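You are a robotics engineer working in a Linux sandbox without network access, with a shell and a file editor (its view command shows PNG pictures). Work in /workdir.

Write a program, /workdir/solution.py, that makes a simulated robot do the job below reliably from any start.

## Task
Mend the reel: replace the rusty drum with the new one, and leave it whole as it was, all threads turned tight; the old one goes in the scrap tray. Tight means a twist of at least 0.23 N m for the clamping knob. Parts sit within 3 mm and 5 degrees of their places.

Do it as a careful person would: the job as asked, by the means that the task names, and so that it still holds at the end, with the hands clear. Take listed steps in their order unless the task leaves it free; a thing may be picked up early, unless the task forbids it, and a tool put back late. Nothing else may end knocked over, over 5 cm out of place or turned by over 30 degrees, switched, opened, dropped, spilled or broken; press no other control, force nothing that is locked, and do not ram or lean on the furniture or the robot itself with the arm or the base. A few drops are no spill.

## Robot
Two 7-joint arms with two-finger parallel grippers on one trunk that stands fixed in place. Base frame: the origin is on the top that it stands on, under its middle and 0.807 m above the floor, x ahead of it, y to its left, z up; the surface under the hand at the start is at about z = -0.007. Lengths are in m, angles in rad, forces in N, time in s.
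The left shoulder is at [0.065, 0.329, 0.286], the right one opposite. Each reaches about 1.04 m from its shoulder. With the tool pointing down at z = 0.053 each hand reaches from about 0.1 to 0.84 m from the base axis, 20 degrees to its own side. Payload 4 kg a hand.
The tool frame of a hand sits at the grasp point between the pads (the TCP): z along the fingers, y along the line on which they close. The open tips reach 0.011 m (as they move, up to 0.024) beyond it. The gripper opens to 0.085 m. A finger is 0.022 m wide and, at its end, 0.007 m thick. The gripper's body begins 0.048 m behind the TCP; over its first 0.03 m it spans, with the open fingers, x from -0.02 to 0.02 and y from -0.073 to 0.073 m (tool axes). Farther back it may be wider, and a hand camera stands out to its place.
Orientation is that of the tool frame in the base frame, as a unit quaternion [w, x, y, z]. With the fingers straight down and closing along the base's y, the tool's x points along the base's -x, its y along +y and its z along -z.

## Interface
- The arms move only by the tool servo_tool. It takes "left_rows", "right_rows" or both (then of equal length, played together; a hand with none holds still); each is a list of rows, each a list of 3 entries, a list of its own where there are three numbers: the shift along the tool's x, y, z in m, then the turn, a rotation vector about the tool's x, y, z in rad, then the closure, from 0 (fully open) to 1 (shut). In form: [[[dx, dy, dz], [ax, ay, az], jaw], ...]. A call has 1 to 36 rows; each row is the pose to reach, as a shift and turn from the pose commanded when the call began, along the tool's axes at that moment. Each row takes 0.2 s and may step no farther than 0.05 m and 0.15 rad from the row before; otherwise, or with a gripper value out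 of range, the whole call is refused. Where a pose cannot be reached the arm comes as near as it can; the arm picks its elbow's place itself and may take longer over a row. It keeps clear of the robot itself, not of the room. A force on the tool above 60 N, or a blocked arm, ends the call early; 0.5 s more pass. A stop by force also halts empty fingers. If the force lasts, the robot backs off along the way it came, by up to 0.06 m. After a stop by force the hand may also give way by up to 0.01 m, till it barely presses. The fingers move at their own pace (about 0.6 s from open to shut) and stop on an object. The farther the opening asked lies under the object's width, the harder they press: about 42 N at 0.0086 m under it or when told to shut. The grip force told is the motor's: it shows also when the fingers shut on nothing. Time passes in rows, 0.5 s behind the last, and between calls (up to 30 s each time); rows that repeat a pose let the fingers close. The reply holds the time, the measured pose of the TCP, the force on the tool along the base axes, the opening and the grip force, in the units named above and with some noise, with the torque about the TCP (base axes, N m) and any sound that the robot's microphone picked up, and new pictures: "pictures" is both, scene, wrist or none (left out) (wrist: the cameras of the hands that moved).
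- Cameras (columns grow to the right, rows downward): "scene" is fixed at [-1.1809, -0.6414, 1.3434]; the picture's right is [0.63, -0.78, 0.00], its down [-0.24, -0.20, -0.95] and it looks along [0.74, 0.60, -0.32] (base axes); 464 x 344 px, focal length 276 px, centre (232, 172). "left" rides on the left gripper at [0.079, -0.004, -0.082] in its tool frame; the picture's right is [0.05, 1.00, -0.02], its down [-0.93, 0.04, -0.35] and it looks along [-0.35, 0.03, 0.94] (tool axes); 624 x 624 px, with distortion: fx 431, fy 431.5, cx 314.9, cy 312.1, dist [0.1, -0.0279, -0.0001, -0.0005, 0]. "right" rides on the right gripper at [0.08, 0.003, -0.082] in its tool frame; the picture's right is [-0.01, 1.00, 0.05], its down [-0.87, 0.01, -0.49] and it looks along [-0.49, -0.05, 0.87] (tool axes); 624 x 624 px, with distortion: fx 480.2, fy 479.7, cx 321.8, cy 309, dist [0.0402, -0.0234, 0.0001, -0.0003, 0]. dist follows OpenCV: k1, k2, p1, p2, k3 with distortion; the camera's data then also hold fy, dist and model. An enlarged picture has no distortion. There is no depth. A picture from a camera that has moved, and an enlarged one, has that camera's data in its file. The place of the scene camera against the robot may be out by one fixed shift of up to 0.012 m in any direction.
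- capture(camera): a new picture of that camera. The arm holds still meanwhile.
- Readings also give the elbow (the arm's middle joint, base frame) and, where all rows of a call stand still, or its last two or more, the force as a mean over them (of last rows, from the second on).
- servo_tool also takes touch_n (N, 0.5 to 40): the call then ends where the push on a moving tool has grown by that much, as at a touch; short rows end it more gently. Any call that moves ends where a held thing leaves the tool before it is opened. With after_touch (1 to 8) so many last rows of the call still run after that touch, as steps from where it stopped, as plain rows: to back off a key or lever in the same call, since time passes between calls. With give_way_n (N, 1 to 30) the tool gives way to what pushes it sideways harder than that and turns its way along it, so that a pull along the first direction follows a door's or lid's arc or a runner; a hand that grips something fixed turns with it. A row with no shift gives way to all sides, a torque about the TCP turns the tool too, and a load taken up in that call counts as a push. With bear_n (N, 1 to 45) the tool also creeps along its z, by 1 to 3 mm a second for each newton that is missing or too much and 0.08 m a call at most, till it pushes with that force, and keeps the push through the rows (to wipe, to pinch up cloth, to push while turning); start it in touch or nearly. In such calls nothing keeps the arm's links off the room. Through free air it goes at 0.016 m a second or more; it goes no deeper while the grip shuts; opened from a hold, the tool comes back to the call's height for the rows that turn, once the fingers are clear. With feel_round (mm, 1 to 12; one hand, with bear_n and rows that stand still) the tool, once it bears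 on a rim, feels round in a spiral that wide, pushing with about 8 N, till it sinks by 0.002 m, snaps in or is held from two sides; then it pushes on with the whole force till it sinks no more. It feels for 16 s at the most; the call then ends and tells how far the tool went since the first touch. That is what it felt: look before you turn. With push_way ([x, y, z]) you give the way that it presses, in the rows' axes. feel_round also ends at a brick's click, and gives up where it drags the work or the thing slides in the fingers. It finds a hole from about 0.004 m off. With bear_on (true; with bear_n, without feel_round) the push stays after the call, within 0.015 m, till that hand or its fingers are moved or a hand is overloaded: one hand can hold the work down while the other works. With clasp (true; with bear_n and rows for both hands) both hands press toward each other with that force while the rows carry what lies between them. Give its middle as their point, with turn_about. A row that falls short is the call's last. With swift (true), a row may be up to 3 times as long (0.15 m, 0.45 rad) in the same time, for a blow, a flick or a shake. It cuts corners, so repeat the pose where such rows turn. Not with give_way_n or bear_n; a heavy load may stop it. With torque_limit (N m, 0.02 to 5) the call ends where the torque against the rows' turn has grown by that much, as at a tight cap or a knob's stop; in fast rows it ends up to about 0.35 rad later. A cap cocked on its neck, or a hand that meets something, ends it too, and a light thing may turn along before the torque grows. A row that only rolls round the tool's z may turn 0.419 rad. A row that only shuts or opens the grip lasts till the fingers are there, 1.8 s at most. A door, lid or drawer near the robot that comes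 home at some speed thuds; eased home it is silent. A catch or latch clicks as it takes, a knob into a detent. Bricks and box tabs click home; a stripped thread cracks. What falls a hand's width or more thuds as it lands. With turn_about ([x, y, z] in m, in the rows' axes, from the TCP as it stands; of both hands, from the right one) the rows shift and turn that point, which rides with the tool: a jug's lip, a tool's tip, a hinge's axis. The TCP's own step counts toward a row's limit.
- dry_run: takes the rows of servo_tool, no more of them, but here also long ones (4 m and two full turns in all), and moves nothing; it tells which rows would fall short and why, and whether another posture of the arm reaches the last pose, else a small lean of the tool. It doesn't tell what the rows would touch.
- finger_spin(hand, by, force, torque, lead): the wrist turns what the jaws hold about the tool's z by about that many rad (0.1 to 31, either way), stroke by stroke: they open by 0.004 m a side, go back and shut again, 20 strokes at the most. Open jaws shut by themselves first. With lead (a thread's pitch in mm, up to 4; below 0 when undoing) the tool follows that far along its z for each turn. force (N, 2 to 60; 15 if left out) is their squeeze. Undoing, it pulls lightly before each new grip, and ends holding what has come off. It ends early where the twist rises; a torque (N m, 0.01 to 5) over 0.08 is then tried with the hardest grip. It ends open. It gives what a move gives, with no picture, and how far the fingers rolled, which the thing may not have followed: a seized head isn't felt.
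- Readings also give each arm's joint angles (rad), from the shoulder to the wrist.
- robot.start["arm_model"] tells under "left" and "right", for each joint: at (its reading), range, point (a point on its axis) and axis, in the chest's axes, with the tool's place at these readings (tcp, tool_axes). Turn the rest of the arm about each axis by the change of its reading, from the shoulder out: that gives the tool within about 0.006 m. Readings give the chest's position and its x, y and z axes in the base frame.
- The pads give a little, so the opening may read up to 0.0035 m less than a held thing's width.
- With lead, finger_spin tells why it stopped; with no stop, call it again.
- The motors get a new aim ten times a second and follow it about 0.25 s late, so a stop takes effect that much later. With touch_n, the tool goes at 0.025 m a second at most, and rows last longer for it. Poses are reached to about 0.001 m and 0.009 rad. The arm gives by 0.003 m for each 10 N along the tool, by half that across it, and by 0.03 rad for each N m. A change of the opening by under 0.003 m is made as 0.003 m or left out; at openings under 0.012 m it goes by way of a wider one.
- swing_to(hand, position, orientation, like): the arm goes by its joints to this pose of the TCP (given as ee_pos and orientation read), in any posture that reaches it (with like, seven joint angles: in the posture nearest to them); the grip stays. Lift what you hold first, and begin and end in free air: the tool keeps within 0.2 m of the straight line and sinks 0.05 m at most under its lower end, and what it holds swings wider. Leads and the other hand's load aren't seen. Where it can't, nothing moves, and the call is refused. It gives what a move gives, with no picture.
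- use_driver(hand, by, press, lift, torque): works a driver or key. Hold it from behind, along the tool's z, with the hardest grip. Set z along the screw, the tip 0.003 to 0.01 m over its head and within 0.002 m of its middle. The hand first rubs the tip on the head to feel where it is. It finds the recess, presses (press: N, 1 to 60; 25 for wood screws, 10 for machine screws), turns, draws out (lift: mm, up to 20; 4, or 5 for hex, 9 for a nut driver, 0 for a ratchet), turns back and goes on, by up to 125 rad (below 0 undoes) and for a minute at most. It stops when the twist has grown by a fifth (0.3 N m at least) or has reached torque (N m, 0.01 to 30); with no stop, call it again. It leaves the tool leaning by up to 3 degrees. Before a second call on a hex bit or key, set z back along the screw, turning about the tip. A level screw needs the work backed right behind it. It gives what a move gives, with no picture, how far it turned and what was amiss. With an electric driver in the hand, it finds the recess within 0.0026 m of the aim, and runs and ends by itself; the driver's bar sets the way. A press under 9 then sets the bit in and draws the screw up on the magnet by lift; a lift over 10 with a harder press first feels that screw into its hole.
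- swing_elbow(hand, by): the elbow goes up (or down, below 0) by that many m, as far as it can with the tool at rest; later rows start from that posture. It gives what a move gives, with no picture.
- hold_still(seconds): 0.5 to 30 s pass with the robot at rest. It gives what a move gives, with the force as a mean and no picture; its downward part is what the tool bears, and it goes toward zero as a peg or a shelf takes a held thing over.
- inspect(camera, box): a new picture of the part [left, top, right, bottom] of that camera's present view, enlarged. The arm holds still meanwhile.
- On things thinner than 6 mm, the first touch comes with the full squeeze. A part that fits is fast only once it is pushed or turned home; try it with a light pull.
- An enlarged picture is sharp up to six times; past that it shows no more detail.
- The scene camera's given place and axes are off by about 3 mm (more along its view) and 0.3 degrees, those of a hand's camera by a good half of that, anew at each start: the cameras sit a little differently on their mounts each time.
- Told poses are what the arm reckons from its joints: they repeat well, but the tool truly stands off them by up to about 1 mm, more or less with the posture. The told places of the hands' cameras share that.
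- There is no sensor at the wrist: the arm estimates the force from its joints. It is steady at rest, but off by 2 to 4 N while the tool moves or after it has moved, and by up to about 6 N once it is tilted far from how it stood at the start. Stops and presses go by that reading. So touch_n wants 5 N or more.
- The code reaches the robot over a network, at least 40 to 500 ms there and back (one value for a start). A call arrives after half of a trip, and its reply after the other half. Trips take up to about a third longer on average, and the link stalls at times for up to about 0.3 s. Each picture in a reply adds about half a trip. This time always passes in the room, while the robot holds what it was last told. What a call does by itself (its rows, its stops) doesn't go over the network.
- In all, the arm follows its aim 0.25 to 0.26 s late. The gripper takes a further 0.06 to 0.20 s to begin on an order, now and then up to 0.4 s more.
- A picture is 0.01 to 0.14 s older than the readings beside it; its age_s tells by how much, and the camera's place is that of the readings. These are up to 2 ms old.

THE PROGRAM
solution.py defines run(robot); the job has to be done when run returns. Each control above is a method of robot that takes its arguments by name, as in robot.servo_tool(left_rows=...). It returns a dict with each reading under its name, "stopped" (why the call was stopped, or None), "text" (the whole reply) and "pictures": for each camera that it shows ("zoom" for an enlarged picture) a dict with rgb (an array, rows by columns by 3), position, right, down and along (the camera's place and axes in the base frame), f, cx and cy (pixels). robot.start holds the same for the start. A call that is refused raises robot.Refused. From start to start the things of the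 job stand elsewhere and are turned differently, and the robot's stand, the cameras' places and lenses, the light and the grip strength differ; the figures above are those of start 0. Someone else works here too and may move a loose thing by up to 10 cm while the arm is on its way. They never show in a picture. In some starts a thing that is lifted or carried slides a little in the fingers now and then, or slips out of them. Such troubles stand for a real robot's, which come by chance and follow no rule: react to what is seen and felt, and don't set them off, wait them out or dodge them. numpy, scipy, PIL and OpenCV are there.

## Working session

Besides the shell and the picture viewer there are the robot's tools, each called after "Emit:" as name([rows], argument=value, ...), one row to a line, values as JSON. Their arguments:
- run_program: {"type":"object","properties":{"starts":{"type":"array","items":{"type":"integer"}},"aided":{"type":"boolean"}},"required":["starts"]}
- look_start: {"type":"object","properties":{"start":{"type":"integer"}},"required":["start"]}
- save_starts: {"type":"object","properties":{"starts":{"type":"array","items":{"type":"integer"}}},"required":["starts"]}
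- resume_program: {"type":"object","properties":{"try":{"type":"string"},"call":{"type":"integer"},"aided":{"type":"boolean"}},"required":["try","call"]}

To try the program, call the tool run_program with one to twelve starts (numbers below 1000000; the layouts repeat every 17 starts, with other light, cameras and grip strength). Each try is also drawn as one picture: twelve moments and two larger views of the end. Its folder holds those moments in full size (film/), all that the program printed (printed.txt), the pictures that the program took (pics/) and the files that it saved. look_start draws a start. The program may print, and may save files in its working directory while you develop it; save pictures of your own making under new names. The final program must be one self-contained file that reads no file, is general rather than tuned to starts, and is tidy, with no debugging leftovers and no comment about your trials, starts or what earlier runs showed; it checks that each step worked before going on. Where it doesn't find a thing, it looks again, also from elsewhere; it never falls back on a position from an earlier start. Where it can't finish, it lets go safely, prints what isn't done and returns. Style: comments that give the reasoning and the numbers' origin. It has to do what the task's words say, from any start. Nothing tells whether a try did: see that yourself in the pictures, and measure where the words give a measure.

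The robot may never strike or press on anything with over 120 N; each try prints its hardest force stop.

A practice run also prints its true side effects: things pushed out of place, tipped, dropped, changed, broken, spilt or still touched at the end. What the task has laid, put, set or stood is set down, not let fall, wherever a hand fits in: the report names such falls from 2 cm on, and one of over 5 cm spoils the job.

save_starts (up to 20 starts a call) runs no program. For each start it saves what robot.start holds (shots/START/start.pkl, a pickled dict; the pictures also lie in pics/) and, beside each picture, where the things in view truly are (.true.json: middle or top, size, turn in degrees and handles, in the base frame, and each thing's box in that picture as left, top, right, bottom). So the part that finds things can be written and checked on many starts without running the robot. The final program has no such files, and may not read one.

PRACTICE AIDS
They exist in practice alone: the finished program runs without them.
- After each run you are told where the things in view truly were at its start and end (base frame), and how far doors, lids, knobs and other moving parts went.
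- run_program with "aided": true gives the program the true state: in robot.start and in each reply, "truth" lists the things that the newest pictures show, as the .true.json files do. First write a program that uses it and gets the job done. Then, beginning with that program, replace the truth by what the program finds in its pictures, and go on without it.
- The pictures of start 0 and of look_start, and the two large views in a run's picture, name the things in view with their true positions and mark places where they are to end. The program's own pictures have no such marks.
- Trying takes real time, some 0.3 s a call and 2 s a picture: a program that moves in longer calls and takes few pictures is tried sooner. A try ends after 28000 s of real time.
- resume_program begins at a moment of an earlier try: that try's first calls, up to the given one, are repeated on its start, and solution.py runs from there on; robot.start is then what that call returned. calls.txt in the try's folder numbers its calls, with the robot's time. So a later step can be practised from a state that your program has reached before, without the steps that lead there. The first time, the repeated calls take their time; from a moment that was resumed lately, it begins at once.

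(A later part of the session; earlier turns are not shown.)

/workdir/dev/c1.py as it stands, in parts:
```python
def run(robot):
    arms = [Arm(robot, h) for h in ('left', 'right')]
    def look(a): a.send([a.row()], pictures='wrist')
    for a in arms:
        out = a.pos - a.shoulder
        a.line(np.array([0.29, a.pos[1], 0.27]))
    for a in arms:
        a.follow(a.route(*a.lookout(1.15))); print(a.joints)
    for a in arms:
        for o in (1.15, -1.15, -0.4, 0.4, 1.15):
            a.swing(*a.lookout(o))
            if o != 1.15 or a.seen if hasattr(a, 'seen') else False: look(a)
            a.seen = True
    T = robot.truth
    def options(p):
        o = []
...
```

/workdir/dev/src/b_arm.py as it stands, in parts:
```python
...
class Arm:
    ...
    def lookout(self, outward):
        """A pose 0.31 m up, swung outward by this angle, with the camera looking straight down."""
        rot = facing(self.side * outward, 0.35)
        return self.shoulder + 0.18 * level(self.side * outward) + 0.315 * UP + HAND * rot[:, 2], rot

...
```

View /tmp/m.png

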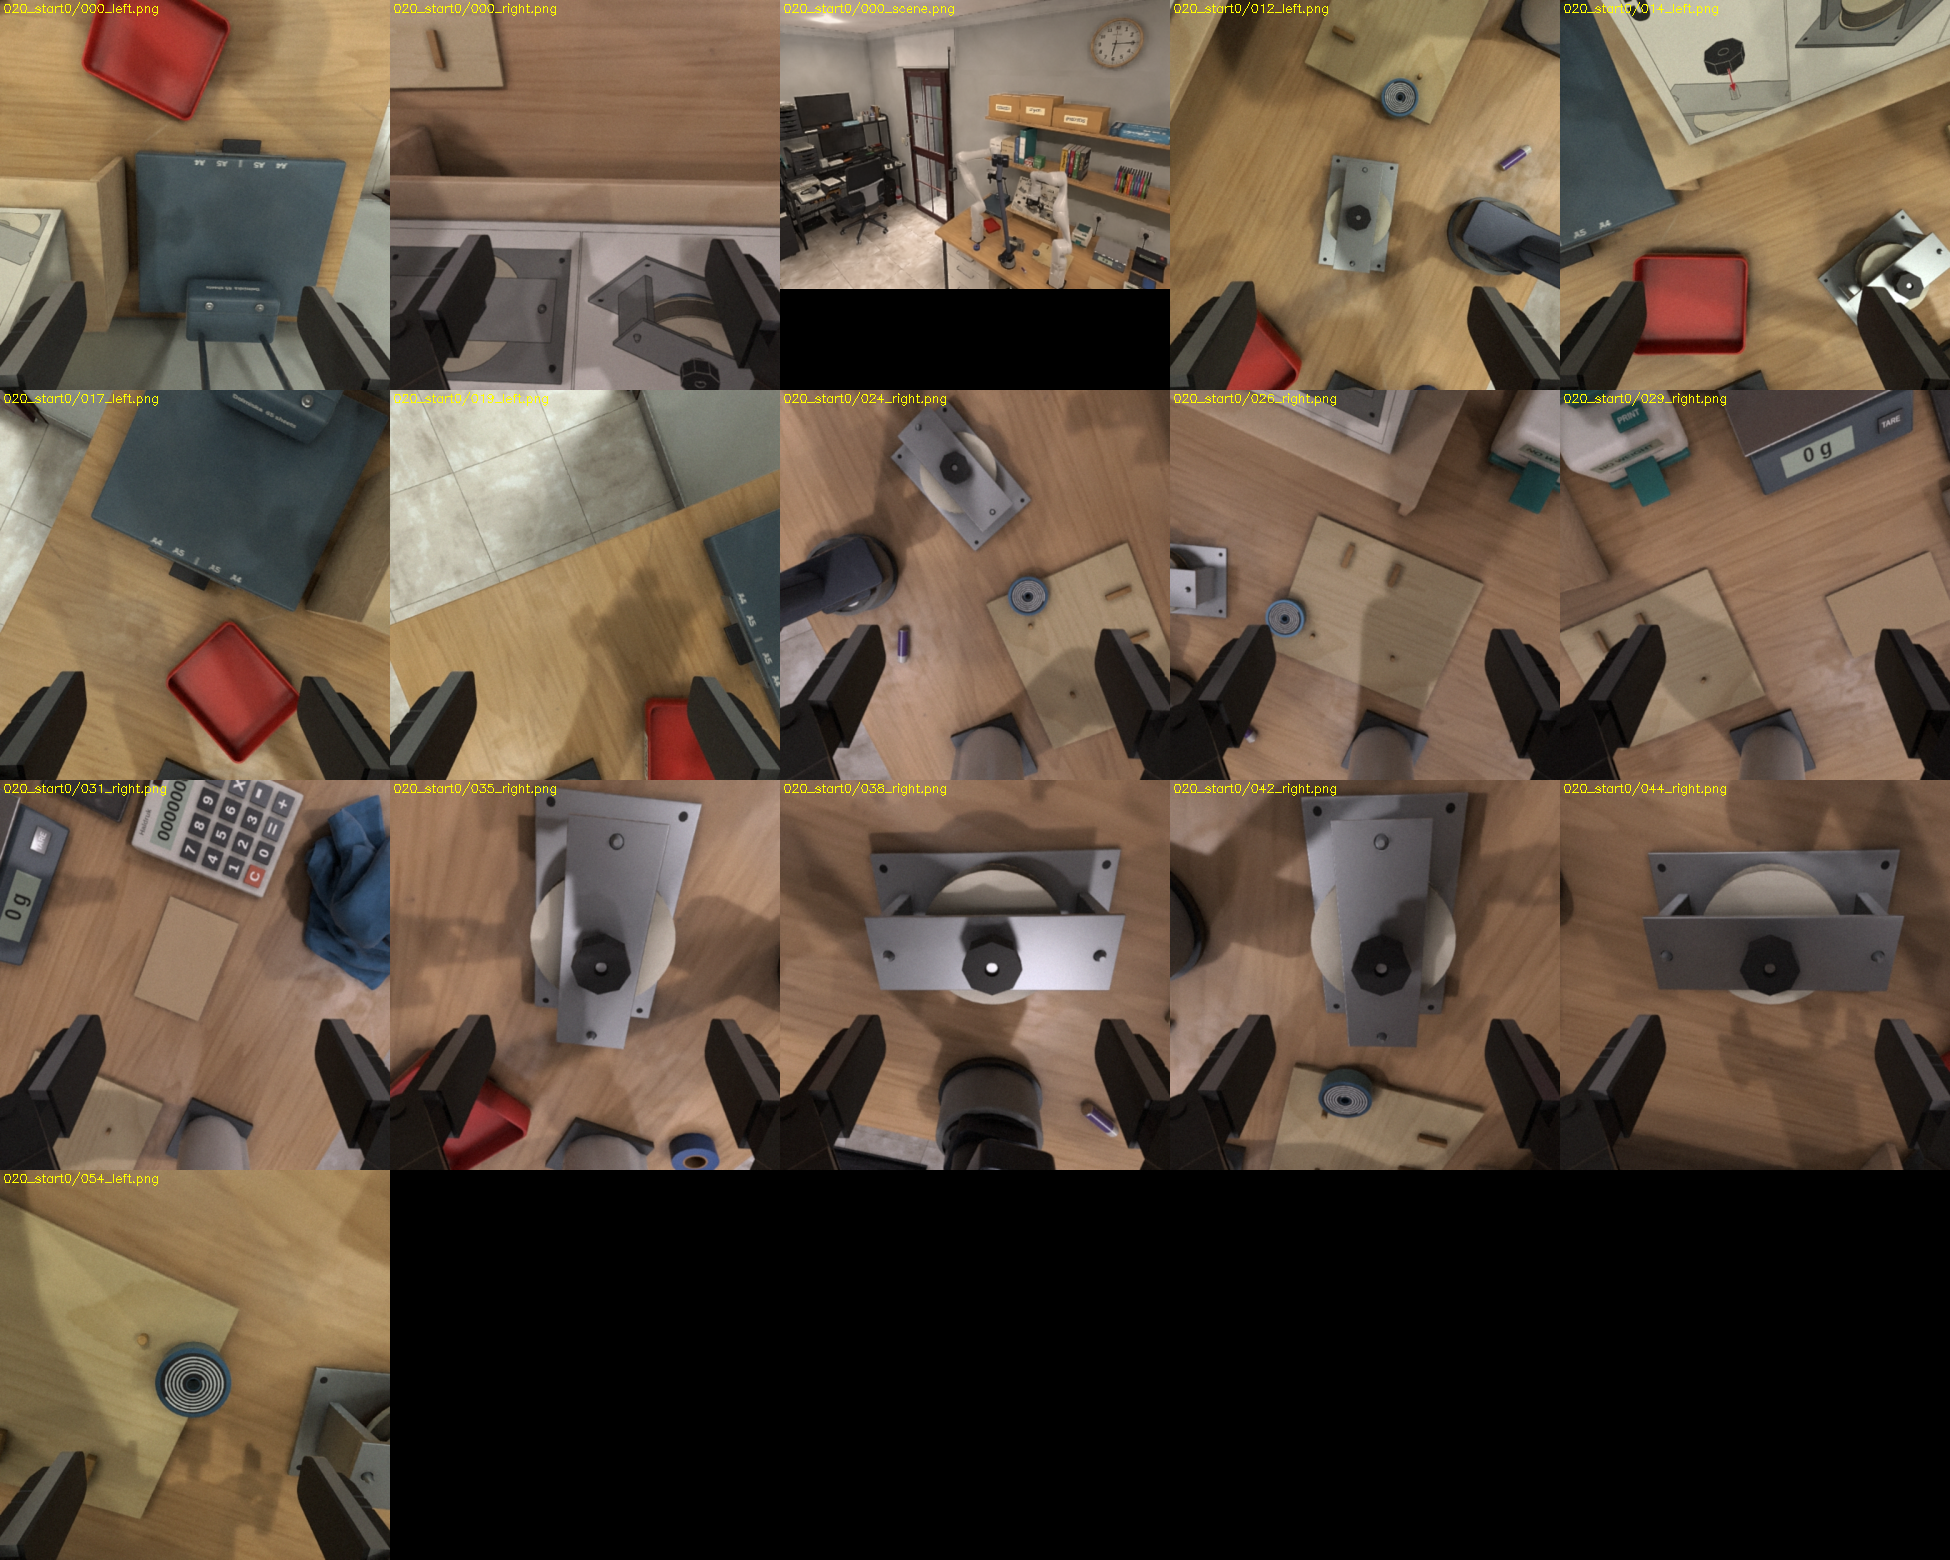

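```bash
cd /workdir; sed -i 's/rot = facing(self.side \* outward, 0.35)/rot = facing(self.side * outward, 0.3)/; s/self.shoulder + 0.18 \* level(self.side \* outward) + 0.315 \* UP/self.shoulder + 0.17 * level(self.side * outward) + 0.32 * UP/' dev/src/b_arm.py; sed -i 's/; print(a.joints, a.reply\[.t.\])//; s/; print(a.joints)//' dev/c1.py; cat dev/src/a_head.py dev/src/b_arm.py dev/c1.py dev/hook.py > solution.py; python -c "import solution"
```

```text
(no output)
```

Emit:
run_program(starts=[18,19,3,4,5,6,9,10,11,12,13,16], aided=true)

```text
start 18: the program ran to its end; ended at 132 s after 41 calls; force stops 0; side effects: none; picture: runs/021_start18/film.png
truly, at the start (base frame, m): reel frame middle [0.217, -0.054, 0.034], turned -111.0 degrees; new drum middle [0.355, -0.241, 0.015], turned 124.0 degrees; strap spool middle [0.217, -0.054, 0.035], turned -111.0 degrees; side plate middle [0.217, -0.054, 0.053], turned -111.0 degrees; reel scrap top [0.281, 0.229, 0.004], turned -90.0 degrees; postage label printer print button middle [0.596, -0.39, 0.091], slid to -0.0 (shut 0.0, open 0.002); reel leaflet middle [0.633, -0.023, 0.267], turned -87.0 degrees; reel parts board middle [0.345, -0.311, 0.008], turned -106.0 degrees; label roll lid middle [0.67, -0.362, 0.094], turned to -0.0 degrees (shut 0.0, open 100.0); postage label printer middle [0.625, -0.363, 0.044], turned -88.0 degrees; leaflet riser middle [0.615, -0.025, 0.067], turned -87.0 degrees; scrap tray middle [0.281, 0.229, 0.014], turned -90.0 degrees; punch lever middle [0.635, 0.442, 0.283], turned to -0.0 degrees (shut 0.0, open 60.0); postage label printer cord middle [0.755, -0.426, 0.05]; postal scale middle [0.609, -0.589, 0.023], turned -88.0 degrees; punch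 waste drawer middle [0.54, 0.44, 0.012], slid to 0.0 (shut 0.0, open 0.118)
truly, at the end (base frame, m): reel frame middle [0.217, -0.054, 0.034], turned -111.0 degrees; new drum middle [0.355, -0.241, 0.015], turned 124.0 degrees; strap spool middle [0.217, -0.054, 0.035], turned -111.0 degrees; side plate middle [0.217, -0.054, 0.053], turned -111.0 degrees; clamping knob middle [0.217, -0.054, 0.063], turned 2.0 degrees; reel scrap top [0.281, 0.229, 0.004], turned -90.0 degrees; receipt pad middle [0.282, -0.603, 0.002], turned -85.0 degrees; small blue t-shirt middle [0.106, -0.78, 0.034], its own corners (two of the hem, then the upper outer ends) [[0.027, -0.79, 0.001], [0.097, -0.776, 0.001], [0.158, -0.876, 0.001], [0.049, -0.705, 0.001]], the middle of its top edge [0.194, -0.801, 0.008], 19% lying open; calculator clear key middle [0.249, -0.744, 0.014], slid to -0.0 (shut 0.0, open 0.002); calculator one key middle [0.278, -0.741, 0.017], slid to -0.0 (shut 0.0, open 0.002); calculator four key middle [0.307, -0.738, 0.019], slid to -0.0 (shut 0.0, open 0.002); calculator zero key middle [0.252, -0.774, 0.014], slid to -0.0 (shut 0.0, open 0.002); calculator seven key middle [0.335, -0.736, 0.022], slid to -0.0 (shut 0.0, open 0.002); calculator two key middle [0.281, -0.771, 0.017], slid to -0.0 (shut 0.0, open 0.002); calculator five key middle [0.309, -0.768, 0.019], slid to -0.0 (shut 0.0, open 0.002); calculator equals key middle [0.255, -0.804, 0.014], slid to -0.0 (shut 0.0, open 0.002)
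truly, parts that move: postage label printer print button slides from 0 (shut) to 2 (open) mm: -0 at the start, -0 to -0 on the way, -0 at the end; label roll lid turns from 0 (shut) to 100 (open) degrees: -0 at the start, -0 to -0 on the way, -0 at the end; punch lever turns from 0 (shut) to 60 (open) degrees: -0 at the start, -0 to -0 on the way, -0 at the end; punch waste drawer slides from 0 (shut) to 118 (open) mm: 0 at the start, 0 to 0 on the way, 0 at the end; calculator clear key slides from 0 (shut) to 2 (open) mm: -0 at the start, -0 to -0 on the way, -0 at the end; calculator one key slides from 0 (shut) to 2 (open) mm: -0 at the start, -0 to -0 on the way, -0 at the end; calculator four key slides from 0 (shut) to 2 (open) mm: -0 at the start, -0 to -0 on the way, -0 at the end; calculator zero key slides from 0 (shut) to 2 (open) mm: -0 at the start, -0 to -0 on the way, -0 at the end
left [ 0.217 -0.054  0.13 ]
right [ 0.355 -0.241  0.11 ]
calls 41 pictures 13

start 19: the program ran to its end; ended at 121 s after 41 calls; force stops 0; side effects: none; picture: runs/021_start19/film.png
truly, at the start (base frame, m): reel frame middle [0.199, -0.031, 0.031], turned -97.0 degrees; new drum middle [0.335, -0.355, 0.011], turned -67.0 degrees; strap spool middle [0.199, -0.031, 0.031], turned -97.0 degrees; side plate middle [0.199, -0.031, 0.049], turned -97.0 degrees; clamping knob middle [0.199, -0.031, 0.06], turned 113.0 degrees; reel scrap top [0.207, 0.227, 0.001], turned -102.0 degrees; reel leaflet middle [0.587, -0.042, 0.264], turned -87.0 degrees; leaflet riser middle [0.568, -0.043, 0.064], turned -87.0 degrees; postage label printer print button middle [0.563, -0.405, 0.092], slid to -0.0 (shut 0.0, open 0.002); reel parts board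 middle [0.344, -0.349, 0.005], turned -76.0 degrees; label roll lid middle [0.64, -0.373, 0.095], turned to -0.0 degrees (shut 0.0, open 100.0); postage label printer middle [0.593, -0.376, 0.043], turned -87.0 degrees; scrap tray middle [0.207, 0.227, 0.011], turned -102.0 degrees; postage label printer plug middle [0.752, -0.446, 0.165], turned -87.0 degrees; punch lever middle [0.578, 0.429, 0.283], turned to -0.0 degrees (shut 0.0, open 60.0)
truly, at the end (base frame, m): reel frame middle [0.199, -0.031, 0.031], turned -97.0 degrees; new drum middle [0.335, -0.355, 0.011], turned -67.0 degrees; strap spool middle [0.199, -0.031, 0.031], turned -97.0 degrees; side plate middle [0.199, -0.031, 0.049], turned -97.0 degrees; clamping knob middle [0.199, -0.031, 0.06], turned 113.0 degrees; reel scrap top [0.207, 0.227, 0.001], turned -102.0 degrees; receipt pad middle [0.258, -0.627, -0.001], turned -84.0 degrees; calculator clear key middle [0.229, -0.769, 0.01], slid to -0.0 (shut 0.0, open 0.002); calculator one key middle [0.258, -0.765, 0.013], slid to -0.0 (shut 0.0, open 0.002); calculator four key middle [0.287, -0.761, 0.016], slid to -0.0 (shut 0.0, open 0.002); small blue t-shirt middle [0.088, -0.809, 0.03], its own corners (two of the hem, then the upper outer ends) [[0.009, -0.822, -0.002], [0.079, -0.805, -0.002], [0.142, -0.903, -0.003], [0.028, -0.736, -0.003]], the middle of its top edge [0.176, -0.827, 0.004], 19% lying open; calculator seven key middle [0.315, -0.758, 0.019], slid to -0.0 (shut 0.0, open 0.002); calculator zero key middle [0.233, -0.799, 0.01], slid to -0.0 (shut 0.0, open 0.002); calculator five key middle [0.291, -0.791, 0.016], slid to -0.0 (shut 0.0, open 0.002); calculator eight key middle [0.319, -0.787, 0.019], slid to -0.0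 (shut 0.0, open 0.002); calculator six key middle [0.294, -0.821, 0.016], slid to -0.0 (shut 0.0, open 0.002)
truly, parts that move: postage label printer print button slides from 0 (shut) to 2 (open) mm: -0 at the start, -0 to -0 on the way, -0 at the end; label roll lid turns from 0 (shut) to 100 (open) degrees: -0 at the start, -0 to -0 on the way, -0 at the end; punch lever turns from 0 (shut) to 60 (open) degrees: -0 at the start, -0 to -0 on the way, -0 at the end; punch waste drawer slides from 0 (shut) to 120 (open) mm: 0 at the start, 0 to 0 on the way, 0 at the end; calculator one key slides from 0 (shut) to 2 (open) mm: -0 at the start, -0 to -0 on the way, -0 at the end; calculator clear key slides from 0 (shut) to 2 (open) mm: -0 at the start, -0 to -0 on the way, -0 at the end; calculator four key slides from 0 (shut) to 2 (open) mm: -0 at the start, -0 to -0 on the way, -0 at the end; calculator two key slides from 0 (shut) to 2 (open) mm: -0 at the start, -0 to -0 on the way, -0 at the end
left [ 0.199 -0.031  0.13 ]
right [ 0.335 -0.355  0.11 ]
calls 41 pictures 13

start 3: the program ran to its end; ended at 115 s after 38 calls; force stops 0; side effects: none; picture: runs/021_start3/film.png
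truly, at the start (base frame, m): reel frame middle [0.393, 0.246, 0.03], turned -98.0 degrees; new drum middle [0.245, -0.011, 0.011], turned 14.0 degrees; strap spool middle [0.393, 0.246, 0.031], turned -98.0 degrees; side plate middle [0.393, 0.246, 0.049], turned -98.0 degrees; clamping knob middle [0.393, 0.246, 0.059], turned -98.0 degrees; reel scrap top [0.326, 0.498, 0.0], turned -97.0 degrees; reel leaflet middle [0.602, 0.219, 0.263], turned -93.0 degrees; reel parts board middle [0.261, -0.043, 0.004], turned -94.0 degrees; leaflet riser middle [0.583, 0.221, 0.063], turned -93.0 degrees; punch lever middle [0.67, 0.654, 0.275], turned to -0.0 degrees (shut 0.0, open 60.0); scrap tray middle [0.326, 0.498, 0.01], turned -97.0 degrees; postage label printer print button middle [0.542, -0.17, 0.088], slid to -0.0 (shut 0.0, open 0.002); label roll lid middle [0.62, -0.15, 0.092], turned to -0.0 degrees (shut 0.0, open 100.0); postage label printer middle [0.574, -0.146, 0.041], turned -95.0 degrees; punch waste drawer middle [0.577, 0.661, 0.007], slid to 0.0 (shut 0.0, open 0.117); punch pins middle [0.68, 0.653, 0.07], slid to -0.0 (shut 0.0, open 0.015)
truly, at the end (base frame, m): reel frame middle [0.393, 0.246, 0.03], turned -98.0 degrees; new drum middle [0.245, -0.011, 0.011], turned 14.0 degrees; strap spool middle [0.393, 0.246, 0.031], turned -98.0 degrees; side plate middle [0.393, 0.246, 0.049], turned -98.0 degrees; rusty drum middle [0.393, 0.246, 0.007], turned -98.0 degrees; calculator minus key middle [0.187, -0.575, 0.013], slid to -0.0 (shut 0.0, open 0.002); calculator times key middle [0.216, -0.575, 0.015], slid to -0.0 (shut 0.0, open 0.002); calculator three key middle [0.188, -0.545, 0.013], slid to -0.0 (shut 0.0, open 0.002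); calculator six key middle [0.217, -0.545, 0.015], slid to -0.0 (shut 0.0, open 0.002); calculator plus key middle [0.158, -0.574, 0.01], slid to -0.0 (shut 0.0, open 0.002); calculator equals key middle [0.159, -0.544, 0.01], slid to -0.0 (shut 0.0, open 0.002); calculator divide key middle [0.245, -0.575, 0.018], slid to -0.0 (shut 0.0, open 0.002); calculator nine key middle [0.246, -0.545, 0.018], slid to -0.0 (shut 0.0, open 0.002); calculator two key middle [0.188, -0.515, 0.013], slid to -0.0 (shut 0.0, open 0.002); calculator five key middle [0.217, -0.515, 0.015], slid to -0.0 (shut 0.0, open 0.002); calculator zero key middle [0.159, -0.514, 0.01], slid to -0.0 (shut 0.0, open 0.002)
truly, parts that move: punch lever turns from 0 (shut) to 60 (open) degrees: -0 at the start, -0 to -0 on the way, -0 at the end; postage label printer print button slides from 0 (shut) to 2 (open) mm: -0 at the start, -0 to -0 on the way, -0 at the end; label roll lid turns from 0 (shut) to 100 (open) degrees: -0 at the start, -0 to -0 on the way, -0 at the end; punch waste drawer slides from 0 (shut) to 117 (open) mm: 0 at the start, 0 to 0 on the way, 0 at the end; punch pins slides from 0 (shut) to 15 (open) mm: -0 at the start, -0 to -0 on the way, -0 at the end; calculator seven key slides from 0 (shut) to 2 (open) mm: -0 at the start, -0 to -0 on the way, -0 at the end; calculator four key slides from 0 (shut) to 2 (open) mm: -0 at the start, -0 to -0 on the way, -0 at the end; calculator one key slides from 0 (shut) to 2 (open) mm: -0 at the start, -0 to -0 on the way, -0 at the end
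left [0.393 0.246 0.13 ]
left [ 0.245 -0.011  0.11 ]
calls 38 pictures 12

start 4: the program ran to its end; ended at 137 s after 45 calls; force stops 0; side effects: none; picture: runs/021_start4/film.png
truly, at the start (base frame, m): reel frame middle [0.202, 0.009, 0.029], turned -78.0 degrees; new drum middle [0.23, -0.27, 0.009], turned -144.0 degrees; strap spool middle [0.202, 0.009, 0.029], turned -78.0 degrees; side plate middle [0.202, 0.009, 0.048], turned -78.0 degrees; reel scrap top [0.264, 0.299, -0.003], turned -107.0 degrees; reel leaflet middle [0.61, -0.011, 0.261], turned -94.0 degrees; leaflet riser middle [0.592, -0.01, 0.061], turned -94.0 degrees; postage label printer print button middle [0.595, -0.384, 0.089], slid to -0.0 (shut 0.0, open 0.002); punch lever middle [0.619, 0.45, 0.278], turned to -0.0 degrees (shut 0.0, open 60.0); reel parts board middle [0.278, -0.28, 0.002], turned -108.0 degrees; label roll lid middle [0.671, -0.353, 0.092], turned to -0.0 degrees (shut 0.0, open 100.0); postage label printer middle [0.625, -0.355, 0.04], turned -87.0 degrees; scrap tray middle [0.264, 0.299, 0.006], turned -107.0 degrees; punch pins middle [0.63, 0.451, 0.069], slid to -0.0 (shut 0.0, open 0.015); punch waste drawer middle [0.525, 0.446, 0.006], slid to 0.0 (shut 0.0, open 0.118); heavy hole punch middle [0.561, 0.448, 0.045], turned -87.0 degrees
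truly, at the end (base frame, m): reel frame middle [0.202, 0.009, 0.029], turned -78.0 degrees; new drum middle [0.23, -0.27, 0.009], turned -144.0 degrees; strap spool middle [0.202, 0.009, 0.029], turned -78.0 degrees; side plate middle [0.202, 0.009, 0.048], turned -78.0 degrees; reel scrap top [0.264, 0.299, -0.003], turned -107.0 degrees; receipt pad middle [0.286, -0.602, -0.004], turned -84.0 degrees; small blue t-shirt middle [0.114, -0.781, 0.027], its own corners (two of the hem, then the upper outer ends) [[0.035, -0.793, -0.005], [0.105, -0.778, -0.005], [0.167, -0.877, -0.006], [0.056, -0.708, -0.006]], the middle of its top edge [0.202, -0.801, 0.001], 19% lying open; calculator clear key middle [0.256, -0.743, 0.007], slid to -0.0 (shut 0.0, open 0.002); calculator one key middle [0.285, -0.74, 0.01], slid to -0.0 (shut 0.0, open 0.002); calculator four key middle [0.314, -0.737, 0.013], slid to -0.0 (shut 0.0, open 0.002); calculator zero key middle [0.259, -0.773, 0.007], slid to -0.0 (shut 0.0, open 0.002); calculator seven key middle [0.342, -0.733, 0.016], slid to -0.0 (shut 0.0, open 0.002); calculator two key middle [0.288, -0.77, 0.01], slid to -0.0 (shut 0.0, open 0.002); calculator five key middle [0.317, -0.766, 0.013], slid to -0.0 (shut 0.0, open 0.002); desk calculator middle [0.33, -0.78, 0.007], turned -83.0 degrees; scrap tray middle [0.264, 0.299, 0.006], turned -107.0 degrees
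truly, parts that move: postage label printer print button slides from 0 (shut) to 2 (open) mm: -0 at the start, -0 to -0 on the way, -0 at the end; punch lever turns from 0 (shut) to 60 (open) degrees: -0 at the start, -0 to -0 on the way, -0 at the end; label roll lid turns from 0 (shut) to 100 (open) degrees: -0 at the start, -0 to -0 on the way, -0 at the end; punch pins slides from 0 (shut) to 15 (open) mm: -0 at the start, -0 to -0 on the way, -0 at the end; punch waste drawer slides from 0 (shut) to 118 (open) mm: 0 at the start, 0 to 0 on the way, 0 at the end; top left bench drawer slides from 0 (shut) to 450 (open) mm: 0 at the start, 0 to 0 on the way, 0 at the end; calculator seven key slides from 0 (shut) to 2 (open) mm: -0 at the start, -0 to -0 on the way, -0 at the end; calculator four key slides from 0 (shut) to 2 (open) mm: -0 at the start, -0 to -0 on the way, -0 at the end
right [0.202 0.009 0.13 ]
left [ 0.23 -0.27  0.11]
calls 45 pictures 13

start 5: the program ran to its end; ended at 122 s after 41 calls; force stops 0; side effects: none; picture: runs/021_start5/film.png
truly, at the start (base frame, m): reel frame middle [0.318, -0.041, 0.027], turned -52.0 degrees; new drum middle [0.316, -0.299, 0.008], turned 56.0 degrees; strap spool middle [0.318, -0.041, 0.028], turned -52.0 degrees; side plate middle [0.318, -0.041, 0.045], turned -52.0 degrees; clamping knob middle [0.318, -0.041, 0.055], turned -52.0 degrees; reel scrap top [0.232, 0.204, -0.003], turned -73.0 degrees; reel leaflet middle [0.578, -0.079, 0.261], turned -86.0 degrees; punch lever middle [0.626, 0.364, 0.269], turned to -0.0 degrees (shut 0.0, open 60.0); leaflet riser middle [0.559, -0.08, 0.06], turned -86.0 degrees; reel parts board middle [0.284, -0.335, 0.001],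 turned -85.0 degrees; label roll lid middle [0.689, -0.438, 0.091], turned to -0.0 degrees (shut 0.0, open 100.0); scrap tray middle [0.232, 0.204, 0.006], turned -73.0 degrees; postage label printer middle [0.643, -0.441, 0.039], turned -87.0 degrees; punch waste drawer middle [0.534, 0.359, 0.005], slid to 0.0 (shut 0.0, open 0.115); heavy hole punch middle [0.569, 0.361, 0.043], turned -87.0 degrees; postage label printer plug middle [0.802, -0.512, 0.162], turned -87.0 degrees
truly, at the end (base frame, m): reel frame middle [0.318, -0.041, 0.027], turned -52.0 degrees; new drum middle [0.316, -0.299, 0.008], turned 56.0 degrees; strap spool middle [0.318, -0.041, 0.028], turned -52.0 degrees; side plate middle [0.318, -0.041, 0.045], turned -52.0 degrees; clamping knob middle [0.318, -0.041, 0.055], turned -52.0 degrees; reel scrap top [0.232, 0.204, -0.003], turned -73.0 degrees; receipt pad middle [0.308, -0.692, -0.005], turned -84.0 degrees; reel parts board middle [0.284, -0.335, 0.001], turned -85.0 degrees; small blue t-shirt middle [0.137, -0.873, 0.027], its own corners (two of the hem, then the upper outer ends) [[0.058, -0.886, -0.006], [0.129, -0.87, -0.006], [0.192, -0.968, -0.006], [0.078, -0.801, -0.006]], the middle of its top edge [0.226, -0.892, 0.001], 19% lying open
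truly, parts that move: punch lever turns from 0 (shut) to 60 (open) degrees: -0 at the start, -0 to -0 on the way, -0 at the end; label roll lid turns from 0 (shut) to 100 (open) degrees: -0 at the start, -0 to -0 on the way, -0 at the end; punch waste drawer slides from 0 (shut) to 115 (open) mm: 0 at the start, 0 to 0 on the way, 0 at the end; top left bench drawer slides from 0 (shut) to 450 (open) mm: 0 at the start, 0 to 0 on the way, 0 at the end
left [ 0.318 -0.041  0.13 ]
right [ 0.316 -0.299  0.11 ]
calls 41 pictures 13

start 6: the program ran to its end; ended at 137 s after 44 calls; force stops 0; side effects: none; picture: runs/021_start6/film.png
truly, at the start (base frame, m): reel frame middle [0.264, -0.072, 0.031], turned -64.0 degrees; new drum middle [0.251, -0.354, 0.012], turned -57.0 degrees; strap spool middle [0.264, -0.072, 0.032], turned -64.0 degrees; side plate middle [0.264, -0.072, 0.05], turned -64.0 degrees; reel scrap top [0.305, 0.206, 0.0], turned -104.0 degrees; reel leaflet middle [0.612, -0.065, 0.264], turned -93.0 degrees; leaflet riser middle [0.593, -0.064, 0.064], turned -93.0 degrees; postage label printer print button middle [0.572, -0.437, 0.092], slid to -0.0 (shut 0.0, open 0.002); scrap tray middle [0.305, 0.206, 0.01], turned -104.0 degrees; label roll lid middle [0.651, -0.413, 0.095], turned to -0.0 degrees (shut 0.0, open 100.0); reel parts board middle [0.278, -0.332, 0.005], turned -114.0 degrees; postage label printer middle [0.605, -0.411, 0.043], turned -93.0 degrees; punch lever middle [0.676, 0.391, 0.277], turned to -0.0 degrees (shut 0.0, open 60.0); postage label printer plug middle [0.755, -0.499, 0.166], turned -93.0 degrees; heavy hole punch middle [0.619, 0.394, 0.047], turned -93.0 degrees
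truly, at the end (base frame, m): reel frame middle [0.264, -0.072, 0.031], turned -64.0 degrees; new drum middle [0.251, -0.354, 0.012], turned -57.0 degrees; strap spool middle [0.264, -0.072, 0.032], turned -64.0 degrees; side plate middle [0.264, -0.072, 0.05], turned -64.0 degrees; reel scrap top [0.305, 0.206, 0.0], turned -104.0 degrees; receipt pad middle [0.244, -0.624, -0.001], turned -90.0 degrees; calculator clear key middle [0.2, -0.762, 0.011], slid to -0.0 (shut 0.0, open 0.002); calculator one key middle [0.229, -0.761, 0.014], slid to -0.0 (shut 0.0, open 0.002); calculator four key middle [0.258, -0.761, 0.016], slid to -0.0 (shut 0.0, open 0.002); calculator seven key middle [0.287, -0.76, 0.019], slid to -0.0 (shut 0.0, open 0.002); small blue t-shirt middle [0.055, -0.786, 0.031], its own corners (two of the hem, then the upper outer ends) [[-0.025, -0.79, -0.002], [0.047, -0.782, -0.002], [0.099, -0.886, -0.002], [0.004, -0.708, -0.002]], the middle of its top edge [0.141, -0.814, 0.005], 19% lying open; calculator zero key middle [0.201, -0.792, 0.011], slid to -0.0 (shut 0.0, open 0.002); calculator two key middle [0.23, -0.791, 0.014], slid to -0.0 (shut 0.0, open 0.002); calculator five key middle [0.259, -0.791, 0.016], slid to -0.0 (shut 0.0, open 0.002); calculator eight key middle [0.288, -0.79, 0.019], slid to -0.0 (shut 0.0, open 0.002); calculator equals key middle [0.201, -0.822, 0.011], slid to -0.0 (shut 0.0, open 0.002)
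truly, parts that move: postage label printer print button slides from 0 (shut) to 2 (open) mm: -0 at the start, -0 to -0 on the way, -0 at the end; label roll lid turns from 0 (shut) to 100 (open) degrees: -0 at the start, -0 to -0 on the way, -0 at the end; punch lever turns from 0 (shut) to 60 (open) degrees: -0 at the start, -0 to -0 on the way, -0 at the end; punch waste drawer slides from 0 (shut) to 117 (open) mm: 0 at the start, 0 to 0 on the way, 0 at the end; postal scale tare button slides from 0 (shut) to 2 (open) mm: -0 at the start, -0 to -0 on the way, -0 at the end; calculator seven key slides from 0 (shut) to 2 (open) mm: -0 at the start, -0 to -0 on the way, -0 at the end; calculator four key slides from 0 (shut) to 2 (open) mm: -0 at the start, -0 to -0 on the way, -0 at the end; calculator clear key slides from 0 (shut) to 2 (open) mm: -0 at the start, -0 to -0 on the way, -0 at the end
left [ 0.264 -0.072  0.13 ]
left [ 0.251 -0.354  0.11 ]
calls 44 pictures 13

start 9: the program ran to its end; ended at 134 s after 43 calls; force stops 0; side effects: none; picture: runs/021_start9/film.png
truly, at the start (base frame, m): reel frame middle [0.248, -0.044, 0.033], turned -67.0 degrees; new drum middle [0.218, -0.324, 0.014], turned -32.0 degrees; strap spool middle [0.248, -0.044, 0.034], turned -67.0 degrees; side plate middle [0.248, -0.044, 0.052], turned -67.0 degrees; clamping knob middle [0.248, -0.044, 0.063], turned -17.0 degrees; reel scrap top [0.167, 0.159, 0.003], turned -87.0 degrees; punch waste drawer middle [0.46, 0.361, 0.011], slid to 0.0 (shut 0.0, open 0.117); punch lever middle [0.554, 0.362, 0.281], turned to -0.0 degrees (shut 0.0, open 60.0); heavy hole punch middle [0.496, 0.362, 0.05], turned -89.0 degrees; punch pins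 middle [0.565, 0.362, 0.074], slid to -0.0 (shut 0.0, open 0.015); reel leaflet middle [0.551, -0.106, 0.267], turned -96.0 degrees; scrap tray middle [0.167, 0.159, 0.013], turned -87.0 degrees; leaflet riser middle [0.533, -0.104, 0.067], turned -96.0 degrees; reel parts board middle [0.259, -0.335, 0.008], turned -86.0 degrees; postage label printer print button middle [0.499, -0.471, 0.093], slid to -0.0 (shut 0.0, open 0.002); label roll lid middle [0.576, -0.443, 0.097], turned to -0.0 degrees (shut 0.0, open 100.0)
truly, at the end (base frame, m): reel frame middle [0.248, -0.044, 0.033], turned -67.0 degrees; new drum middle [0.218, -0.324, 0.014], turned -32.0 degrees; strap spool middle [0.248, -0.044, 0.034], turned -67.0 degrees; side plate middle [0.248, -0.044, 0.052], turned -67.0 degrees; clamping knob middle [0.248, -0.044, 0.063], turned -17.0 degrees; reel scrap top [0.167, 0.159, 0.003], turned -87.0 degrees; receipt pad middle [0.182, -0.677, 0.002], turned -86.0 degrees; calculator four key middle [0.204, -0.812, 0.019], slid to -0.0 (shut 0.0, open 0.002); calculator seven key middle [0.233, -0.81, 0.022], slid to -0.0 (shut 0.0, open 0.002); calculator one key middle [0.175, -0.815, 0.016], slid to -0.0 (shut 0.0, open 0.002); calculator clear key middle [0.146, -0.817, 0.013], slid to -0.0 (shut 0.0, open 0.002); reel parts board middle [0.259, -0.335, 0.008], turned -86.0 degrees; calculator two key middle [0.177, -0.844, 0.016], slid to -0.0 (shut 0.0, open 0.002); calculator zero key middle [0.148, -0.847, 0.013], slid to -0.0 (shut 0.0, open 0.002); postal scale tare button middle [0.406, -0.739, 0.027], slid to -0.0 (shut 0.0, open 0.002); desk calculator middle [0.219, -0.856, 0.013], turned -85.0 degrees
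truly, parts that move: punch waste drawer slides from 0 (shut) to 117 (open) mm: 0 at the start, 0 to 0 on the way, 0 at the end; punch lever turns from 0 (shut) to 60 (open) degrees: -0 at the start, -0 to -0 on the way, -0 at the end; punch pins slides from 0 (shut) to 15 (open) mm: -0 at the start, -0 to -0 on the way, -0 at the end; postage label printer print button slides from 0 (shut) to 2 (open) mm: -0 at the start, -0 to -0 on the way, -0 at the end; label roll lid turns from 0 (shut) to 100 (open) degrees: -0 at the start, -0 to -0 on the way, -0 at the end; calculator zero key slides from 0 (shut) to 2 (open) mm: -0 at the start, -0 to -0 on the way, -0 at the end; calculator plus key slides from 0 (shut) to 2 (open) mm: -0 at the start, -0 to -0 on the way, -0 at the end; postal scale tare button slides from 0 (shut) to 2 (open) mm: -0 at the start, -0 to -0 on the way, -0 at the end
left [ 0.248 -0.044  0.13 ]
left [ 0.218 -0.324  0.11 ]
calls 43 pictures 13

start 10: the program ran to its end; ended at 128 s after 44 calls; force stops 0; side effects: none; picture: runs/021_start10/film.png
truly, at the start (base frame, m): reel frame middle [0.308, 0.295, 0.027], turned -118.0 degrees; new drum middle [0.345, 0.146, 0.007], turned 0.0 degrees; strap spool middle [0.308, 0.295, 0.028], turned -118.0 degrees; side plate middle [0.308, 0.295, 0.046], turned -118.0 degrees; clamping knob middle [0.308, 0.295, 0.058], turned 68.0 degrees; reel leaflet middle [0.545, 0.29, 0.258], turned -85.0 degrees; postage label printer print button middle [0.562, -0.098, 0.087], slid to -0.0 (shut 0.0, open 0.002); reel parts board middle [0.302, 0.033, 0.0], turned -89.0 degrees; leaflet riser middle [0.526, 0.288, 0.058], turned -85.0 degrees; label roll lid middle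 [0.638, -0.062, 0.091], turned to -0.0 degrees (shut 0.0, open 100.0); postage label printer middle [0.591, -0.067, 0.038], turned -84.0 degrees; punch lever middle [0.54, 0.737, 0.259], turned to -0.0 degrees (shut 0.0, open 60.0); scrap tray middle [0.182, 0.502, 0.005], turned -63.0 degrees; postage label printer plug middle [0.752, -0.131, 0.16], turned -84.0 degrees
truly, at the end (base frame, m): reel frame middle [0.308, 0.295, 0.027], turned -118.0 degrees; new drum middle [0.345, 0.146, 0.007], turned 0.0 degrees; strap spool middle [0.308, 0.295, 0.028], turned -118.0 degrees; side plate middle [0.308, 0.295, 0.046], turned -118.0 degrees; clamping knob middle [0.308, 0.295, 0.058], turned 68.0 degrees; reel scrap top [0.182, 0.502, -0.005], turned -63.0 degrees; small blue t-shirt middle [0.103, -0.519, 0.025], its own corners (two of the hem, then the upper outer ends) [[0.024, -0.535, -0.008], [0.094, -0.516, -0.008], [0.161, -0.611, -0.008], [0.041, -0.449, -0.008]], the middle of its top edge [0.192, -0.534, -0.001], 19% lying open; calculator plus key middle [0.258, -0.562, 0.005], slid to -0.0 (shut 0.0, open 0.002); calculator equals key middle [0.253, -0.533, 0.005], slid to -0.0 (shut 0.0, open 0.002); scrap tray middle [0.182, 0.502, 0.005], turned -63.0 degrees; calculator zero key middle [0.248, -0.503, 0.005], slid to -0.0 (shut 0.0, open 0.002); calculator minus key middle [0.287, -0.557, 0.008], slid to -0.0 (shut 0.0, open 0.002); calculator three key middle [0.281, -0.528, 0.008], slid to -0.0 (shut 0.0, open 0.002); calculator clear key middle [0.243, -0.474, 0.005], slid to -0.0 (shut 0.0, open 0.002); calculator two key middle [0.276, -0.498, 0.008], slid to -0.0 (shut 0.0, open 0.002); calculator times key middle [0.315, -0.553, 0.011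], slid to -0.0 (shut 0.0, open 0.002)
truly, parts that move: postage label printer print button slides from 0 (shut) to 2 (open) mm: -0 at the start, -0 to -0 on the way, -0 at the end; label roll lid turns from 0 (shut) to 100 (open) degrees: -0 at the start, -0 to -0 on the way, -0 at the end; punch lever turns from 0 (shut) to 60 (open) degrees: -0 at the start, -0 to -0 on the way, -0 at the end; punch waste drawer slides from 0 (shut) to 112 (open) mm: 0 at the start, 0 to 0 on the way, 0 at the end; calculator zero key slides from 0 (shut) to 2 (open) mm: -0 at the start, -0 to -0 on the way, -0 at the end; calculator three key slides from 0 (shut) to 2 (open) mm: -0 at the start, -0 to -0 on the way, -0 at the end; calculator two key slides from 0 (shut) to 2 (open) mm: -0 at the start, -0 to -0 on the way, -0 at the end; calculator clear key slides from 0 (shut) to 2 (open) mm: -0 at the start, -0 to -0 on the way, -0 at the end
right [0.308 0.295 0.13 ]
right [0.345 0.146 0.11 ]
calls 44 pictures 13

start 11: the program ran to its end; ended at 125 s after 39 calls; force stops 0; side effects: none; picture: runs/021_start11/film.png
truly, at the start (base frame, m): reel frame middle [0.225, -0.021, 0.025], turned -86.0 degrees; new drum middle [0.206, -0.38, 0.006], turned -45.0 degrees; strap spool middle [0.225, -0.021, 0.026], turned -86.0 degrees; side plate middle [0.225, -0.021, 0.044], turned -86.0 degrees; clamping knob middle [0.225, -0.021, 0.054], turned -86.0 degrees; reel scrap top [0.248, 0.178, -0.005], turned -113.0 degrees; reel leaflet middle [0.594, -0.134, 0.259], turned -99.0 degrees; leaflet riser middle [0.576, -0.131, 0.059], turned -99.0 degrees; punch lever middle [0.624, 0.334, 0.266], turned to -0.0 degrees (shut 0.0, open 60.0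); scrap tray middle [0.248, 0.178, 0.005], turned -113.0 degrees; reel parts board middle [0.263, -0.375, 0.0], turned -83.0 degrees; postage label printer print button middle [0.539, -0.495, 0.082], slid to -0.0 (shut 0.0, open 0.002); label roll lid middle [0.614, -0.471, 0.085], turned to -0.0 degrees (shut 0.0, open 100.0); postage label printer middle [0.57, -0.469, 0.035], turned -92.0 degrees
truly, at the end (base frame, m): reel frame middle [0.225, -0.021, 0.025], turned -86.0 degrees; new drum middle [0.206, -0.38, 0.006], turned -45.0 degrees; strap spool middle [0.225, -0.021, 0.026], turned -86.0 degrees; side plate middle [0.225, -0.021, 0.044], turned -86.0 degrees; clamping knob middle [0.225, -0.021, 0.054], turned -86.0 degrees; reel scrap top [0.248, 0.178, -0.005], turned -113.0 degrees; reel parts board middle [0.263, -0.375, 0.0], turned -83.0 degrees; alkaline battery middle [0.057, -0.225, -0.002], turned -83.0 degrees; receipt pad middle [0.213, -0.689, -0.006], turned -89.0 degrees; calculator one key middle [0.201, -0.827, 0.008], slid to -0.0 (shut 0.0, open 0.002); calculator four key middle [0.23, -0.825, 0.011], slid to -0.0 (shut 0.0, open 0.002); calculator clear key middle [0.172, -0.828, 0.005], slid to -0.0 (shut 0.0, open 0.002); postage label printer middle [0.57, -0.469, 0.035], turned -92.0 degrees; calculator zero key middle [0.173, -0.858, 0.005], slid to -0.0 (shut 0.0, open 0.002); small blue t-shirt middle [0.028, -0.855, 0.025], its own corners (two of the hem, then the upper outer ends) [[-0.052, -0.861, -0.007], [0.019, -0.851, -0.008], [0.073, -0.954, -0.008], [-0.025, -0.777, -0.008]], the middle of its top edge [0.114, -0.881, -0.001], 19% lying open; leaflet riser middle [0.576, -0.131, 0.059], turned -99.0 degrees
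truly, parts that move: punch lever turns from 0 (shut) to 60 (open) degrees: -0 at the start, -0 to -0 on the way, -0 at the end; postage label printer print button slides from 0 (shut) to 2 (open) mm: -0 at the start, -0 to -0 on the way, -0 at the end; label roll lid turns from 0 (shut) to 100 (open) degrees: -0 at the start, -0 to -0 on the way, -0 at the end; punch waste drawer slides from 0 (shut) to 114 (open) mm: 0 at the start, 0 to 0 on the way, 0 at the end; calculator one key slides from 0 (shut) to 2 (open) mm: -0 at the start, -0 to -0 on the way, -0 at the end; calculator four key slides from 0 (shut) to 2 (open) mm: -0 at the start, -0 to -0 on the way, -0 at the end; calculator clear key slides from 0 (shut) to 2 (open) mm: -0 at the start, -0 to -0 on the way, -0 at the end; calculator zero key slides from 0 (shut) to 2 (open) mm: -0 at the start, -0 to -0 on the way, -0 at the end
left [ 0.225 -0.021  0.13 ]
left [ 0.206 -0.38   0.11 ]
  [39] ['left hand out of reach, approached as far as the arm can: row 10 (row 10: the arm would meet the other arm; short by 0.008 m and 0.017 rad)']
Traceback (most recent call last):
  File "solution.py", line 262, in run
    try: _run(LOG)
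         ~~~~^^^^^
  File "solution.py", line 233, in run
    a.travel(p, facing(az + 1.5 * a.side * -1)); look(a)
    ~~~~~~~~^^^^^^^^^^^^^^^^^^^^^^^^^^^^^^^^^^^
  File "solution.py", line 184, in travel
    self.follow(self.route(pos, rot))
    ~~~~~~~~~~~^^^^^^^^^^^^^^^^^^^^^^
  File "solution.py", line 135, in follow
    if self.send(rows, **options):
       ~~~~~~~~~^^^^^^^^^^^^^^^^^
  File "solution.py", line 124, in send
    raise Trouble(f"the {self.hand} arm fell short of its pose")
<run_path>.Trouble: the left arm fell short of its pose

calls 39 pictures 12

start 12: the program ran to its end; ended at 144 s after 44 calls; force stops 0; side effects: none; picture: runs/021_start12/film.png
truly, at the start (base frame, m): reel frame middle [0.25, -0.054, 0.034], turned -55.0 degrees; new drum middle [0.25, -0.242, 0.015], turned -163.0 degrees; strap spool middle [0.25, -0.054, 0.035], turned -55.0 degrees; side plate middle [0.25, -0.054, 0.053], turned -55.0 degrees; clamping knob middle [0.25, -0.054, 0.064], turned -180.0 degrees; reel scrap top [0.239, 0.249, 0.004], turned -85.0 degrees; reel leaflet middle [0.552, -0.101, 0.267], turned -99.0 degrees; leaflet riser middle [0.534, -0.098, 0.067], turned -99.0 degrees; reel parts board middle [0.24, -0.32, 0.008], turned -105.0 degrees; punch lever middle [0.644, 0.327, 0.271], turned to -0.0 degrees (shut 0.0, open 60.0); scrap tray middle [0.239, 0.249, 0.015], turned -85.0 degrees; postage label printer print button middle [0.491, -0.492, 0.09], slid to -0.0 (shut 0.0, open 0.002); label roll lid middle [0.567, -0.475, 0.093], turned to -0.0 degrees (shut 0.0, open 100.0)
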